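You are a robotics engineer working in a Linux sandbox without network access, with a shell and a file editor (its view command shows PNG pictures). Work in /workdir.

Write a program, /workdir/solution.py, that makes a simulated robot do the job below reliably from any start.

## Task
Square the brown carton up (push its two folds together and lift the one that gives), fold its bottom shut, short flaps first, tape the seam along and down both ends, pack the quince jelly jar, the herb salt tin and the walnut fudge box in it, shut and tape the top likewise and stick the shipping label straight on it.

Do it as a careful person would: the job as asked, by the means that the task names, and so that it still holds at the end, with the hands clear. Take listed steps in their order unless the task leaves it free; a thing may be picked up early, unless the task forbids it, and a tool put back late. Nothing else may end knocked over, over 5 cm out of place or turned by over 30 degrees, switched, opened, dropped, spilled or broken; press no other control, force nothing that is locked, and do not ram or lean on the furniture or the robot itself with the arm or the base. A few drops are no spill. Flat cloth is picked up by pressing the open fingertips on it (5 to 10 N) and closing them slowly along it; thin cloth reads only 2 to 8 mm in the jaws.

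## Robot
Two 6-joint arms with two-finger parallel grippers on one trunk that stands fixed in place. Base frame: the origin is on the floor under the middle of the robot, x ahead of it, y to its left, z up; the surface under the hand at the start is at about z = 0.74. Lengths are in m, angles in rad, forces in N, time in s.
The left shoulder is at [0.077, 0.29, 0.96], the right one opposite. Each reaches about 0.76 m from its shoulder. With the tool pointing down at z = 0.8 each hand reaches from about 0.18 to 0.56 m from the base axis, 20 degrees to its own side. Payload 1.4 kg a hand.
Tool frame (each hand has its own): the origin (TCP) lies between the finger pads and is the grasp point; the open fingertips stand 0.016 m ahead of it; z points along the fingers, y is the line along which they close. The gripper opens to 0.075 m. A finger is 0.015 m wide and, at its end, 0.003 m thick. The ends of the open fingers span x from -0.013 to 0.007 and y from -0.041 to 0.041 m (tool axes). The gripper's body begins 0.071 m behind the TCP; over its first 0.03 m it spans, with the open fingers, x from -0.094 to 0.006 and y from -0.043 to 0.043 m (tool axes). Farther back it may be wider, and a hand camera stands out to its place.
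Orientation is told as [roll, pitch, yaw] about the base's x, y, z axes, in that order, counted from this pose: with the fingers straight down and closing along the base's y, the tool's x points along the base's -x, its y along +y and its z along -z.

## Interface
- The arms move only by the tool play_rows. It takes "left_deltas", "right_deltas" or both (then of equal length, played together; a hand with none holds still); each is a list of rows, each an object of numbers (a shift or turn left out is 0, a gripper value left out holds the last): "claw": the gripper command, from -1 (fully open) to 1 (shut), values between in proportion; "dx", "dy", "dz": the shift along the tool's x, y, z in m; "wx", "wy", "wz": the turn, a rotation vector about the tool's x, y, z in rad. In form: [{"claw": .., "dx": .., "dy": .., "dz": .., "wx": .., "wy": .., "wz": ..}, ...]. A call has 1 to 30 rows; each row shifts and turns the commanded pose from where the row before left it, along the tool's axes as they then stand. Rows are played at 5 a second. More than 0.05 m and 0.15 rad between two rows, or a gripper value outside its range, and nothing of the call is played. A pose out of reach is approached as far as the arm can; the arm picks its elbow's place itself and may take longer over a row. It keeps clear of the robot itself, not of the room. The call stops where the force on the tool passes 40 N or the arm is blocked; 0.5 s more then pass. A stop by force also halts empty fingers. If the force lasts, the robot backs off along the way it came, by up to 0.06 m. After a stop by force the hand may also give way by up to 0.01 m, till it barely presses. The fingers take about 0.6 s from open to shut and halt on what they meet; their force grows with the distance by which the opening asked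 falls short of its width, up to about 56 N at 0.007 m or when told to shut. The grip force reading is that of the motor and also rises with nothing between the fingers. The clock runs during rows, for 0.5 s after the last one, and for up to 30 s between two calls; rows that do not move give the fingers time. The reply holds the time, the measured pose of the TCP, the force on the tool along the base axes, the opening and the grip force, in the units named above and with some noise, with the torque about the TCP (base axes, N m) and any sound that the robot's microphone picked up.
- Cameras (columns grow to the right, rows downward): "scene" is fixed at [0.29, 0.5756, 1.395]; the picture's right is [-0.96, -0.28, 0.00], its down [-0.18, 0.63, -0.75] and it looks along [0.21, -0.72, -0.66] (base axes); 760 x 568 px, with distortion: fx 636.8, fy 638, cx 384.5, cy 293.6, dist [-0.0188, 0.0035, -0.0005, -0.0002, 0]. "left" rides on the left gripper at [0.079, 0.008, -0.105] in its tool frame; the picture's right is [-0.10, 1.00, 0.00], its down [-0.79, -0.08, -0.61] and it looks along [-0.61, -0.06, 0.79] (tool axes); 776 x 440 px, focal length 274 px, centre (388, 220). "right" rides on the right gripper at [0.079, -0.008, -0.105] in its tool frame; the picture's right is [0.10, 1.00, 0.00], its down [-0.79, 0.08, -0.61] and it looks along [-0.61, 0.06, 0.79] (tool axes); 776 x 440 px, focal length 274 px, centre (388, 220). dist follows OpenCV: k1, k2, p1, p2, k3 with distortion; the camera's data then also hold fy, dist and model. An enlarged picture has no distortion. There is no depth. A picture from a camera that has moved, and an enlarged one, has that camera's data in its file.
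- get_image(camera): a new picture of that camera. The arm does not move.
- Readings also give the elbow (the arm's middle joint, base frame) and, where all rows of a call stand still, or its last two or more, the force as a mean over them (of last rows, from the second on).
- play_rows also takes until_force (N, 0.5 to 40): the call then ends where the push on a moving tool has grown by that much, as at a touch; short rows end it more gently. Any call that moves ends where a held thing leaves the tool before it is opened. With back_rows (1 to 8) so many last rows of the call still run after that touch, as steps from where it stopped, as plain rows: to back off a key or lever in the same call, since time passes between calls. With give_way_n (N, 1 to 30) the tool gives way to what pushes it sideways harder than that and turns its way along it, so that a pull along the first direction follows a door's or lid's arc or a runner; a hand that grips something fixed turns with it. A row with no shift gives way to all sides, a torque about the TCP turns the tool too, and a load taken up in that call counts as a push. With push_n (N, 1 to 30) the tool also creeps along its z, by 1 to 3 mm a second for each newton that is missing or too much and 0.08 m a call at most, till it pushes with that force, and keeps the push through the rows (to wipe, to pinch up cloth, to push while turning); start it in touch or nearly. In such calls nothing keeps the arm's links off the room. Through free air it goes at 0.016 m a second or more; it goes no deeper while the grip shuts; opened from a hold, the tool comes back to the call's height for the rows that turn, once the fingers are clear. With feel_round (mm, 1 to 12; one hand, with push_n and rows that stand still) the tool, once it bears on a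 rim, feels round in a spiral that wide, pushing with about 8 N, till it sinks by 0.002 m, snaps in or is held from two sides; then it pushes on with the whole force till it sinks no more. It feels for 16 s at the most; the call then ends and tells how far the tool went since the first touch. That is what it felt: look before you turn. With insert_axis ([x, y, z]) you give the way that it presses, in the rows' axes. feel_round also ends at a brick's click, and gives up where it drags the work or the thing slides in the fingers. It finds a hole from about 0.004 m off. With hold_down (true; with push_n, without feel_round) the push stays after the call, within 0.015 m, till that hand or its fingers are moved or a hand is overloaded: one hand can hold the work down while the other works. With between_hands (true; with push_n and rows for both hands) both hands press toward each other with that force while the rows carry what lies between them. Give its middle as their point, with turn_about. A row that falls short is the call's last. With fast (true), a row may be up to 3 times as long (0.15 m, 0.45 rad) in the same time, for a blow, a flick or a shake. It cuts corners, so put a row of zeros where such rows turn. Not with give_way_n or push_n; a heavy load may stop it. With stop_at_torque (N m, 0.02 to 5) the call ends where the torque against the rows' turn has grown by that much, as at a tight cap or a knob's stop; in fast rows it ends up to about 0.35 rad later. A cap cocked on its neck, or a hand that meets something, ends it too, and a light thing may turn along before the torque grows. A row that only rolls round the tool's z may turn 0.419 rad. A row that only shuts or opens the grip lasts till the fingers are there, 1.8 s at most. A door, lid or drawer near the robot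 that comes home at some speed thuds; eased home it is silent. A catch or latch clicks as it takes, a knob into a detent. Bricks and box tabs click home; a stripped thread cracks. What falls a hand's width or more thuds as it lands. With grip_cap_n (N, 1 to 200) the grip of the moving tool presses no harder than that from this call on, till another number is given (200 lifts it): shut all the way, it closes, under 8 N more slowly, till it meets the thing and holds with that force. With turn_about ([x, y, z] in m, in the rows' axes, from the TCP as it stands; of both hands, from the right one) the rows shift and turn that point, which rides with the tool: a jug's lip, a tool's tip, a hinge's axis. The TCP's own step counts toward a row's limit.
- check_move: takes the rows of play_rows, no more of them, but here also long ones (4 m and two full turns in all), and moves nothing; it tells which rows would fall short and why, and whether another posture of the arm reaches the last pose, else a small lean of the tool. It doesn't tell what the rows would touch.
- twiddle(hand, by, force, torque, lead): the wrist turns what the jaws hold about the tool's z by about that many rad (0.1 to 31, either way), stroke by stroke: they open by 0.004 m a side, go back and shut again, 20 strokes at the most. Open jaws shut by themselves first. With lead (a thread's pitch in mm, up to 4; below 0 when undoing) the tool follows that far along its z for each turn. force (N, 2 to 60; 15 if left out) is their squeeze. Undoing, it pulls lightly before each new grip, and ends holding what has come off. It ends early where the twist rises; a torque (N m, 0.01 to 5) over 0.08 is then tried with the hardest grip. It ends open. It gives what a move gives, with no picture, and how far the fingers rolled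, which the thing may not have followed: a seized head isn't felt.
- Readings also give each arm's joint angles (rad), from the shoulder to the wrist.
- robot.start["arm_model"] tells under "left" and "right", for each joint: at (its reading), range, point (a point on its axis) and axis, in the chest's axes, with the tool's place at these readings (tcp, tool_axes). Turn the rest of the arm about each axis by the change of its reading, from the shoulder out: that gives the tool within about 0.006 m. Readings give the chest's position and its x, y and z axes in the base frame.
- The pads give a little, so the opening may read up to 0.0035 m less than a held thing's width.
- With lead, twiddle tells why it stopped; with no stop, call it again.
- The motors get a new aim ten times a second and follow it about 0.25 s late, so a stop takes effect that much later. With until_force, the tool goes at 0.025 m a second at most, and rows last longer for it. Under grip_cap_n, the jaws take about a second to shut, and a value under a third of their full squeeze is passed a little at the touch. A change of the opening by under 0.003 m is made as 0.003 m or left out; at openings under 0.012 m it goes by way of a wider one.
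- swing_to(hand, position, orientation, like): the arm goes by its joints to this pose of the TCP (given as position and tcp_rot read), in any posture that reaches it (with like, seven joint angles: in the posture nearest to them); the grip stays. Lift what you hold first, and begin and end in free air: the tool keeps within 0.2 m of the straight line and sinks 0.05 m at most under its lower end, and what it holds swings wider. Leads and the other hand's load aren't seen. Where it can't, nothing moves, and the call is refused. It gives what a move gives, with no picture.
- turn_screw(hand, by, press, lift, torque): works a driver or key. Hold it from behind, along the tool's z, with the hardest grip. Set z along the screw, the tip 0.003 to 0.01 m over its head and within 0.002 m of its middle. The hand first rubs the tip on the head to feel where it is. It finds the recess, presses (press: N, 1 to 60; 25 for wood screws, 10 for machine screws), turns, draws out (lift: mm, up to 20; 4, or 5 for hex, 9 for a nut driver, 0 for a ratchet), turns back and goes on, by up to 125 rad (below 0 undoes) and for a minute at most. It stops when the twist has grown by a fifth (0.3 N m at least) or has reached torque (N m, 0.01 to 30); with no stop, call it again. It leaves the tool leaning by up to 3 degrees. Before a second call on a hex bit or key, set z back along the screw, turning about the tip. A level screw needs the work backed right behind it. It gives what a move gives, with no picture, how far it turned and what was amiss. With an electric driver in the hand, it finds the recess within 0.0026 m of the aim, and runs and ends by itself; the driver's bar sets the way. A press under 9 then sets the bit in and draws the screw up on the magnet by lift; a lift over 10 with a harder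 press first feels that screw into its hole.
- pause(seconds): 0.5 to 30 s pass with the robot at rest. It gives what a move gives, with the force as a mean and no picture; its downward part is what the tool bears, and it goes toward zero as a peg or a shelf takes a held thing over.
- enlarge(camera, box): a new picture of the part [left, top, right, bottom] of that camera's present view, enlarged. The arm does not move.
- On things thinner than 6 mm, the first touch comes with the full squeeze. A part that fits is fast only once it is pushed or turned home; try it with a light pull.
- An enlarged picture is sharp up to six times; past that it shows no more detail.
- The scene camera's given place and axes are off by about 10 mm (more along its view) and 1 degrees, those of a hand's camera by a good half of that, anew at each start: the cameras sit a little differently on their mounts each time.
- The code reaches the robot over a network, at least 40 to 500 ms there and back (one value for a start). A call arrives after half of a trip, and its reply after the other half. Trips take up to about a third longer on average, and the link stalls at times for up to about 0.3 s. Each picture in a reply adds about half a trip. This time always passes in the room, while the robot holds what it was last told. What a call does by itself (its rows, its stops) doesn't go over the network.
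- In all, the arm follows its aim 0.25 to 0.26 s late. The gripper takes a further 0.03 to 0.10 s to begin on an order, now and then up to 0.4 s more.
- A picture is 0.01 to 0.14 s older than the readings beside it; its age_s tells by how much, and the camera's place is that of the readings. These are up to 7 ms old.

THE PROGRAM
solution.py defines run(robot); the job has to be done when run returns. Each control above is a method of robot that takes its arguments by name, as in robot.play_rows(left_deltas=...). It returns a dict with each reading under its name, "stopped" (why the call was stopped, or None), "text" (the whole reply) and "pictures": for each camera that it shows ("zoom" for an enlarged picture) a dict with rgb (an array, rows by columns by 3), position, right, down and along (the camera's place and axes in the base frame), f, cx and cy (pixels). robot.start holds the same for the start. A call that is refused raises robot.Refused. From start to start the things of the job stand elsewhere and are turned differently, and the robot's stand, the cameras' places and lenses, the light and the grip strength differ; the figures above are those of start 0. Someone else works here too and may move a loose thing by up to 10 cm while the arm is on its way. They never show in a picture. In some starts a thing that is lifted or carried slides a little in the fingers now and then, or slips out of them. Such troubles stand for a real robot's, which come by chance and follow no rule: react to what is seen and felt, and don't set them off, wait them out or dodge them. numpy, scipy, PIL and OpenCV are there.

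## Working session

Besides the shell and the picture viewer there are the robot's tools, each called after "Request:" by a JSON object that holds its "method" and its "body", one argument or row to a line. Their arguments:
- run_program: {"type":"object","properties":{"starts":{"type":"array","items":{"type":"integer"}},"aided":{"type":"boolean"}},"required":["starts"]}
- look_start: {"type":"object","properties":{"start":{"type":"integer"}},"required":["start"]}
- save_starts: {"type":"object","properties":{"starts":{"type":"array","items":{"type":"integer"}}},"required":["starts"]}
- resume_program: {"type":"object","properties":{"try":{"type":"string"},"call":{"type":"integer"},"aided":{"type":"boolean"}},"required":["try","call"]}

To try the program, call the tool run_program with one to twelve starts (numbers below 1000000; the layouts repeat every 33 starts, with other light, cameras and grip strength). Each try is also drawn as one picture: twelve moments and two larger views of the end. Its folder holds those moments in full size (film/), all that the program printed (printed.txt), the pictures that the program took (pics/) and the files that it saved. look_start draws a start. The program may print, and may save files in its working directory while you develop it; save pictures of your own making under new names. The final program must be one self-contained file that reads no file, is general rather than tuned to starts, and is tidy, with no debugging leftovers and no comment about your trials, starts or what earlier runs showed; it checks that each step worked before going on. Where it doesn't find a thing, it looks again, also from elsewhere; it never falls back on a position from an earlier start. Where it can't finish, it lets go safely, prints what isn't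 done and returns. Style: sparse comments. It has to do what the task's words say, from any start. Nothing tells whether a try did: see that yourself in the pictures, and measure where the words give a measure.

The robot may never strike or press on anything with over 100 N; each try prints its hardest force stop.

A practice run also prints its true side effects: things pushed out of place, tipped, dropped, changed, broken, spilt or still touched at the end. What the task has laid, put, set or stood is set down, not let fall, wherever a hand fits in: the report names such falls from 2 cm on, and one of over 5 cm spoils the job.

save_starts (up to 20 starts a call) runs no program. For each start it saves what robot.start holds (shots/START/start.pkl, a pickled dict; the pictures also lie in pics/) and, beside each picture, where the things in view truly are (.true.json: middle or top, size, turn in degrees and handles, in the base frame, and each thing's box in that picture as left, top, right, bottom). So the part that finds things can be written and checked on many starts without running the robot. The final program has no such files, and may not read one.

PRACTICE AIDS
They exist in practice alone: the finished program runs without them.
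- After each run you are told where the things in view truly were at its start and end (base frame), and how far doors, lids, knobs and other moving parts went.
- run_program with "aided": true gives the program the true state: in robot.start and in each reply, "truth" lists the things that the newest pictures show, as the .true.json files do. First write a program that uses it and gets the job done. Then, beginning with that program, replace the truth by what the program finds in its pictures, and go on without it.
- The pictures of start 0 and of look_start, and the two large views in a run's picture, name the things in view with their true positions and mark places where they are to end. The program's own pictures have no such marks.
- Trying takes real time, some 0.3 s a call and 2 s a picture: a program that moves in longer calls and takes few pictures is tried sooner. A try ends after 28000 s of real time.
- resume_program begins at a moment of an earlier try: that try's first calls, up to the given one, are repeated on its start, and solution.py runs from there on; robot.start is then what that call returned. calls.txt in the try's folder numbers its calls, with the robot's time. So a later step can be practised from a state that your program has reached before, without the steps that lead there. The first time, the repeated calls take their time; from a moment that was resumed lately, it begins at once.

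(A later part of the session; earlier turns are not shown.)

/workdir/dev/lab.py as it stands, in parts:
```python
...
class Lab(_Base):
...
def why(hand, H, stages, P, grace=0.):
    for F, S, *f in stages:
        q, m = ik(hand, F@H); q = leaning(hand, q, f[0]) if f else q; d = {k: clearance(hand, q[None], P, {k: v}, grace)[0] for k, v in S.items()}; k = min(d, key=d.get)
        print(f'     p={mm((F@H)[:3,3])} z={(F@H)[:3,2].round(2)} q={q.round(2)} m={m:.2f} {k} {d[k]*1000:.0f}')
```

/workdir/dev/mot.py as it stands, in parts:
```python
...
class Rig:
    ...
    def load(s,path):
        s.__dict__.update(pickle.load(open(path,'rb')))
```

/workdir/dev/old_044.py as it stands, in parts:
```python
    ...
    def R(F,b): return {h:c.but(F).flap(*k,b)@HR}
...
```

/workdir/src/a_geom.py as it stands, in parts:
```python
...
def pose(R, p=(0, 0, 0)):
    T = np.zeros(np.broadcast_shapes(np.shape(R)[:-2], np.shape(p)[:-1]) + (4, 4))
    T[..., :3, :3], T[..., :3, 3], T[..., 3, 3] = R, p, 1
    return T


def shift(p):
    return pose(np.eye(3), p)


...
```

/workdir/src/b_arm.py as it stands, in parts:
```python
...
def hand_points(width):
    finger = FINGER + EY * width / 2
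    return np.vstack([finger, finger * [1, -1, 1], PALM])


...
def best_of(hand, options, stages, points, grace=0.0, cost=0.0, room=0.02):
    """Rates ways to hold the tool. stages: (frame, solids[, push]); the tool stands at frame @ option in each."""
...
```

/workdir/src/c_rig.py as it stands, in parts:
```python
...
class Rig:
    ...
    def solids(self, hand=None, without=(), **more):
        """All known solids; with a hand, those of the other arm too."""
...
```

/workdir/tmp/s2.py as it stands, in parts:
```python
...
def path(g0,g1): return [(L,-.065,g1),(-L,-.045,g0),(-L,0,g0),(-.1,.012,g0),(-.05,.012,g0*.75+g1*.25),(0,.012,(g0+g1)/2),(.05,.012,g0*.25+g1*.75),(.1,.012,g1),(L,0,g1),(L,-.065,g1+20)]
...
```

View /workdir/tmp/a.png

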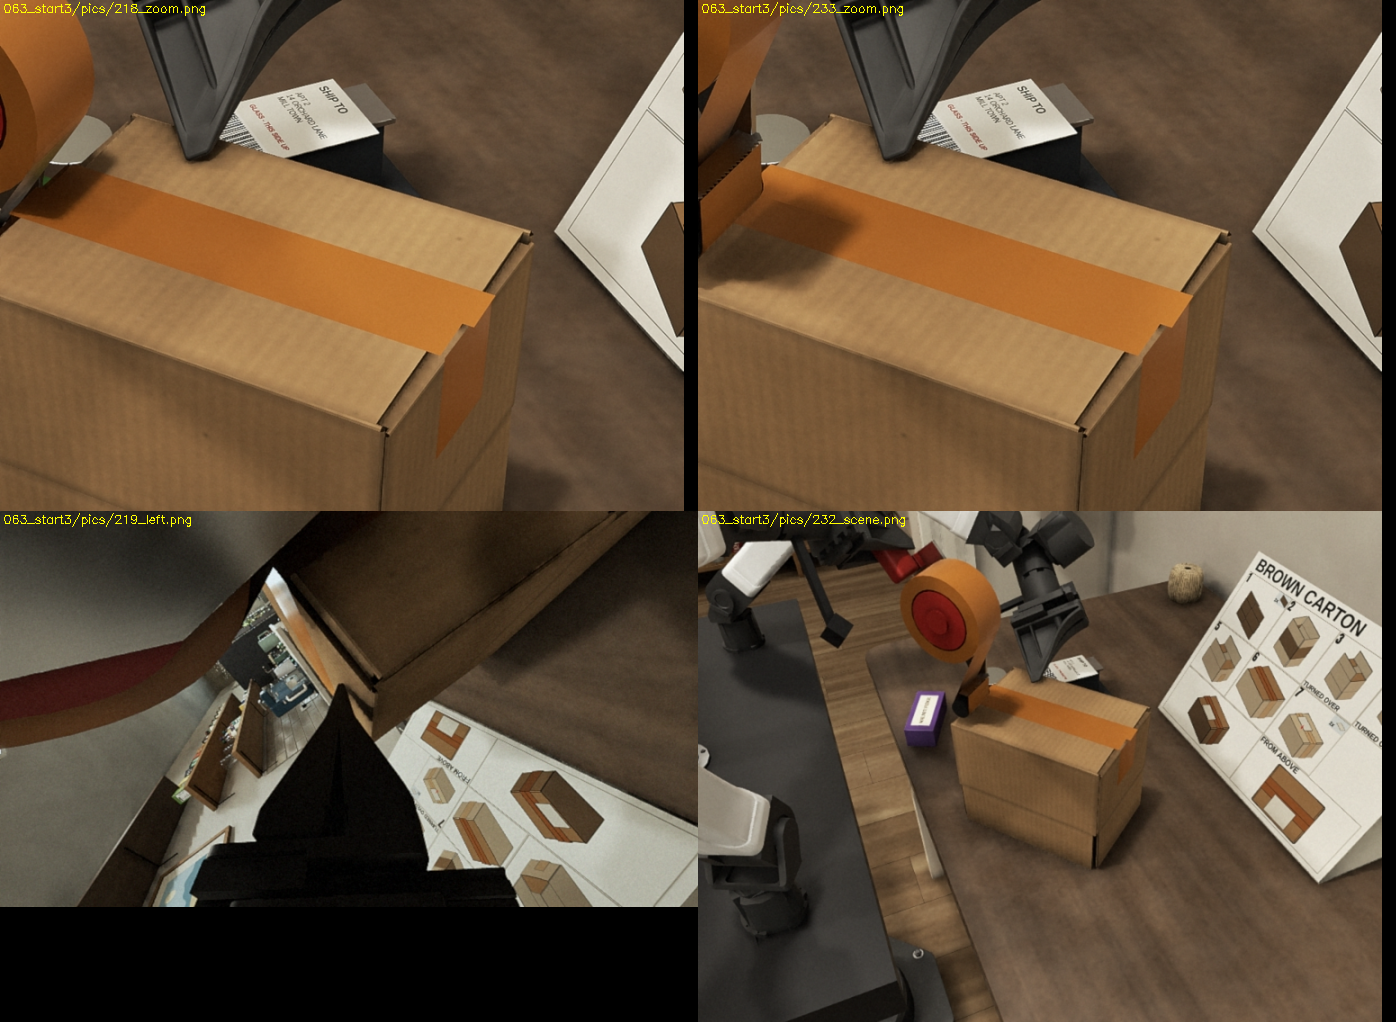

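```bash
cd /workdir; cp solution.py dev/old_063.py
cat dev/old_044.py | sed -n 1,50p
cat > tmp/t64.py <<'E'
import sys,json; sys.path.insert(0,'/workdir/dev')
from lab import *
k=pickle.load(open('/workdir/runs/063_start3/mark_cut.pkl','rb')); g=Lab.__new__(Lab); g.__dict__.update(k); B0=k['keep']['B']; c0=g.carton
print(list(g.things))
M0=B0@shift([0,0,-.075])
def squeezes(sign,width):
    L=np.array([(b,p,f) for b in range(0,81,10) for p in range(-60,121,10) for f in (-1,1)]); b,p,f=L.T; b=rad(b); p=rad(p)
    t=np.c_[0*p,-np.cos(p),-np.sin(p)]; n=-sign*EX
    z=np.cos(b)[:,None]*n+np.sin(b)[:,None]*t; x=f[:,None]*(np.sin(b)[:,None]*n-np.cos(b)[:,None]*t); R=np.stack([x,np.cross(z,x),z],-1)
    tip=np.where(f[:,None]>0,[.0065,0,.016],[-.002,0,.016])
    return L,pose(R,[sign*.1085,0,.02]-(R@tip[...,None])[...,0])
P=hand_points(.05); grace=np.maximum(0,.02-.4*np.linalg.norm((P-TIP)[:,[0,2]],axis=1))
for dx,dy,dyaw in ((0,0,0),(0,0,-20),(0,0,-35),(-.02,-.04,0),(-.02,-.04,-20),(0,-.04,-35)):
  for az0 in (0,8):
    Ms=M0@pose(rz(rad(az0))); path=[]
    for t,h in ((0,0),(0,.04),(.25,.05),(.5,.05),(.75,.03),(1,.01),(1,-.03)):
        path.append(shift([dx*t,dy*t,h])@Ms@pose(rz(rad(dyaw*t))@rx(t*np.pi/2)))
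    out=[]
    for hand,sign in (('left',1),('right',-1)):
        L,O=squeezes(sign,.05); st=[(T,g.solids(carton=c0.but(T@inv(M0)@c0.frame).solids())) for T in path]
        i,m=best_of(hand,O,st,P,grace,L[:,0]*.002); out.append(f'{hand} {L[i]} {m:.2f}')
        if dx==dy==dyaw==az0==0: why(hand,O[i],st,P,grace)
    print(dx,dy,dyaw,az0,*out)
E
python tmp/t64.py
```

```text
import sys; sys.path.insert(0,'/workdir/dev')
from lab import *
def run(robot): start(robot,go,'/workdir/runs/035_start3/mark_half.pkl')
REST=np.array([0,-.1,1.7,1.1,1.57,0])
def pinches(slants,places,depth):
    L=np.array([(a,u,s) for a in slants for u in places for s in (-1,1)]); a,u,s=L.T
    z=np.c_[np.sin(rad(a)),-np.cos(rad(a)),0*a]; y=s[:,None]*EZ; R=np.stack([np.cross(y,z),y,z],-1)
    return L,pose(R,np.c_[u,0*u+FLAP-depth,0*u]-R@TIP)
EDGE=np.array([0,.053+FLAP,0])
def tilted(E,t): return E@pose(rx(-t))@shift(-EDGE)
def stage(g,c,k,bend,out=0,hand=None):
    c=c.but(flaps={k:bend}); return c.flap(*k)@shift(EY*out),g.solids(hand,carton=c.solids(without=[k]))
def standing(c,M,yaw,th,up=0):
    s=c.but(tilted(planar(0,0,yaw),np.pi/2),th); return s.but(shift([*(M-s.middle()[:2]),up])@s.frame)
def go(g):
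    g.things['gun']=gun_solids(g.keep['G1'])
    c=g.carton; k=('back','bottom'); j=('front','bottom'); E0=c.frame@shift(EDGE); th=c.angle
    M=np.array([.45,-.18]); up=shift(EZ*.03); L,H=pinches(range(-48,49,8),(-.06,-.03,0,.03,.06),.035); P=hand_points(.02); best=(-9,); B=rad(-18)
    for h,yaw,b0 in (('right',rad(135),rad(-40)),('right',rad(135),rad(-50))):
        S=standing(c,M,yaw,th); E1=S.frame@shift(EDGE)@pose(rx(np.pi/2))
        steps=[(tilted(E0,0),b0),(tilted(E0,B-b0),B),(up@tilted(between(E0,E1,.5),rad(50)),B),(up@tilted(E1,rad(72)),B),(tilted(E1,rad(72)),B),(S.frame,B)]
        shear=[standing(c,M,yaw,rad(t),.006) for t in np.linspace(deg(th),150,12)]
        A=c.flap(*k)@shift(EY*FLAP)@pose(rx(b0))@shift([0,-FLAP,-.022]); st=[(shift(EZ*.015-c.frame[:3,1]*.035)@A,g.solids(carton=c.solids([k])))]+[stage(g,c.but(F),k,b) for F,b in steps]+[stage(g,s,k,B) for s in (shear[5],shear[-1])]
        i,m=best_of(h,H,st,P,0,abs(L[:,1])*2+abs(L[:,0])*.002,.012); print(h,L[i],m)
        if m>best[0]: best=(m,h,yaw,S,steps,shear,H[i],A@H[i])
    m,h,yaw,S,steps,shear,HR,A=best; need(m>.3,'pinch'); o=other_of(h)
    def R(F,b): return {h:c.but(F).flap(*k,b)@HR}
    g['right'].point=TIP
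    g.travel(**{o:fk(o,REST),h:shift(EZ*.015-c.frame[:3,1]*.035)@A},jaws={h:OPEN,o:.05}); g.move(**{h:A},step=.015); g.peek('round',hands=[h])
    b0=steps[0][1]; rel=np.linspace(-b0,0,7); path=[]; ws=[]
    for r in rel:
        t=(-b0-r)*.7; F=c.but(tilted(E0,t)).flap(*k,-(-b0-r)*.3); w=.035*np.sin(r)+.004
        path.append(F@shift(EY*FLAP)@pose(rx(-r))@shift([0,-FLAP,-(w-.004)/2])@HR); ws.append(w)
    g.play({h:[between(A,path[0],.5),path[0],path[0]]+path+[path[-1]]*2},{h:[ws[0]+.004]*3+ws[1:-1]+[0]}); g.peek('closed',hands=[h]); print(g[h].width)
    g.move(**{h:[R(*s)[h] for s in steps[2:4]]},step=.03); g.peek('hang',hands=[h])
    g.move(**R(*steps[4]),step=.02); g.move(**R(*steps[5]),step=.02); c2=g.peek('stand',S,hands=[h]); print('   want',describe(S)); g.mark('stand',HR=HR)
    g.check(c2.frame[2,1]<-.9,'stand')
    st=[stage(g,c2,j,B,d,o) for d in (.04,0)]+[stage(g,s,j,B) for s in (shear[5],shear[-1])]
    i,m=best_of(o,H,st,P,0,abs(L[:,1])*2+abs(L[:,0])*.002,.012); print(o,L[i],m); HL=H[i]; why(o,HL,st,P)
    A=c2.flap(*j,0)@shift(EY*FLAP)@pose(rx(B))@shift(-EY*FLAP)@HL
    g.travel(**{o:A@shift(-EZ*.05)},jaws={o:.06}); g.move(**{o:A},step=.02); g.move(**{o:c2.flap(*j,B)@HL},jaws={o:0}); g.peek('both'); print(g[o].width)
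    def both(ss): return {o:[s.flap(*j,B)@HL for s in ss],h:[s.flap(*k,B)@HR for s in ss]}
    g.move(**both(shear[:1]),step=.01); g.peek('up')
    g.move(**both(shear[1:6]),step=.02); g.peek('mid',shear[5]); g.move(**both(shear[6:]),step=.02); g.peek('over',shear[-1])
    g.move(**both(shear[:5:-1]+[standing(c,M,yaw,rad(88),u) for u in (.006,0)]),step=.02); g.peek('back',standing(c,M,yaw,rad(88)))
    g.play({h:[g[h].aim]*3 for h in HANDS},{h:.05 for h in HANDS}); g.move(**{h:shift(EZ*.012)@g[h].aim@shift(-EZ*.075) for h in HANDS}); g.peek('free'); g.mark('square'); go2(g)
W=.04
def padders(g,keys,angles,r=.055):
    c=g.carton; sq=c.but(angle=np.pi/2); L=np.array([(a,b,s) for a in range(-48,49,8) for b in range(0,61,6) for s in (-1,1)]); a,b,s=L.T
    z=np.c_[np.sin(rad(a)),-np.cos(rad(a)),0*a]; y=s[:,None]*EZ; R=rx(-rad(b))@np.stack([np.cross(y,z),y,z],-1)
['jar', 'tin', 'box', 'label', 'stand', 'carton']
     p=[361 -87 870] z=[ 0.79 -0.57 -0.22] q=[ 1.13  0.61  2.3  -1.09  2.05 -0.79] m=0.45 carton right 15
     p=[361 -87 910] z=[ 0.79 -0.57 -0.22] q=[ 1.13  0.47  2.29 -0.93  2.05 -0.79] m=0.60 carton right 15
     p=[368 -81 919] z=[ 0.71 -0.64 -0.3 ] q=[ 1.02  0.33  2.28 -0.71  1.84 -0.42] m=0.78 carton right 15
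     p=[374 -77 915] z=[ 0.61 -0.72 -0.34] q=[ 0.89  0.3   2.27 -0.65  1.59 -0.09] m=0.78 carton right 15
     p=[379 -73 888] z=[ 0.5  -0.8  -0.33] q=[ 0.76  0.4   2.29 -0.78  1.34  0.24] m=0.75 carton right 15
     p=[381 -71 860] z=[ 0.41 -0.87 -0.26] q=[ 0.66  0.59  2.29 -1.01  1.12  0.6 ] m=0.52 carton right 15
     p=[381 -71 820] z=[ 0.41 -0.87 -0.26] q=[ 0.66  0.75  2.27 -1.15  1.12  0.6 ] m=0.38 box 0 11
     p=[ 502 -284  867] z=[0.66 0.75 0.  ] q=[-0.36  0.98  2.09 -1.5   0.36  1.57] m=0.03 carton left 12
     p=[ 502 -284  907] z=[0.66 0.75 0.  ] q=[-0.36  0.83  2.14 -1.4   0.36  1.57] m=0.13 carton left 12
     p=[ 509 -278  921] z=[ 0.6   0.7  -0.38] q=[-0.32  0.52  1.95 -0.09  0.54  0.91] m=0.51 carton left 12
     p=[ 517 -272  922] z=[ 0.44  0.57 -0.7 ] q=[-0.23  0.56  1.59  0.59  0.86  0.75] m=0.82 carton left 12
     p=[ 524 -267  898] z=[ 0.19  0.37 -0.91] q=[-0.13  0.78  1.17  1.05  1.17  0.77] m=0.49 carton left 12
     p=[ 529 -262  872] z=[-0.11  0.14 -0.98] q=[-0.04  1.3   0.24  1.72  1.44  0.86] m=-0.18 carton left 8
     p=[ 529 -262  832] z=[-0.11  0.14 -0.98] q=[-0.04  1.27  0.45  1.53  1.44  0.86] m=0.00 carton left 12
0 0 0 0 left [20 40 -1] 0.55 right [80  0  1] -0.61
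0 0 0 8 left [20 50 -1] 0.70 right [80  0  1] -0.80
0 0 -20 0 left [10 60 -1] 0.00 right [70  0  1] 0.45
0 0 -20 8 left [10 60 -1] 0.00 right [80  0  1] 0.44
0 0 -35 0 left [10 70 -1] 0.00 right [80 10  1] 0.55
0 0 -35 8 left [30 40 -1] 0.14 right [80  0  1] 0.48
-0.02 -0.04 0 0 left [20 50 -1] 0.75 right [80  0  1] -0.03
-0.02 -0.04 0 8 left [20 50 -1] 0.75 right [80  0  1] -0.68
-0.02 -0.04 -20 0 left [30 30 -1] 0.38 right [70  0  1] 0.47
-0.02 -0.04 -20 8 left [20 50 -1] 0.56 right [80  0  1] 0.48
0 -0.04 -35 0 left [20 60 -1] 0.04 right [70  0  1] 0.47
0 -0.04 -35 8 left [30 50 -1] 0.38 right [80  0  1] 0.48
```

```bash
cd /workdir; ls; ls dev src tmp | head -200; wc -l src/*.py dev/*.py
```

```text
dev
pics
runs
shots
solution.py
src
start0
tmp
dev:
__pycache__
cal3.pkl
col.py
dry.py
exp.py
gun.py
kin.py
lab.py
mot.py
old_037.py
old_038.py
old_044.py
old_045.py
old_051.py
old_052.py
old_053.py
old_054.py
old_058.py
old_063.py
vis.py
world.py

src:
a_geom.py
b_arm.py
c_rig.py
d_things.py

tmp:
a.png
b.png
ba.py
carve.py
carve2.py
dry.sh
fit.py
g1.py
k.py
k2.py
k3.py
lay.py
lg.py
mont.py
o1.py
p1.py
p2.py
s1.py
s2.py
s3.py
s4.py
s5.py
s6.py
s7.py
t1.py
t2.py
t3.py
t4.py
t5.py
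t61.py
t62.py
t64.py
   147 src/a_geom.py
   239 src/b_arm.py
   203 src/c_rig.py
    57 src/d_things.py
    10 dev/col.py
    38 dev/dry.py
    84 dev/exp.py
    10 dev/gun.py
    50 dev/kin.py
    96 dev/lab.py
   143 dev/mot.py
   104 dev/old_037.py
    42 dev/old_038.py
    68 dev/old_044.py
    28 dev/old_045.py
    40 dev/old_051.py
    41 dev/old_052.py
    33 dev/old_053.py
    28 dev/old_054.py
    34 dev/old_058.py
    56 dev/old_063.py
   142 dev/vis.py
    48 dev/world.py
  1741 total
```

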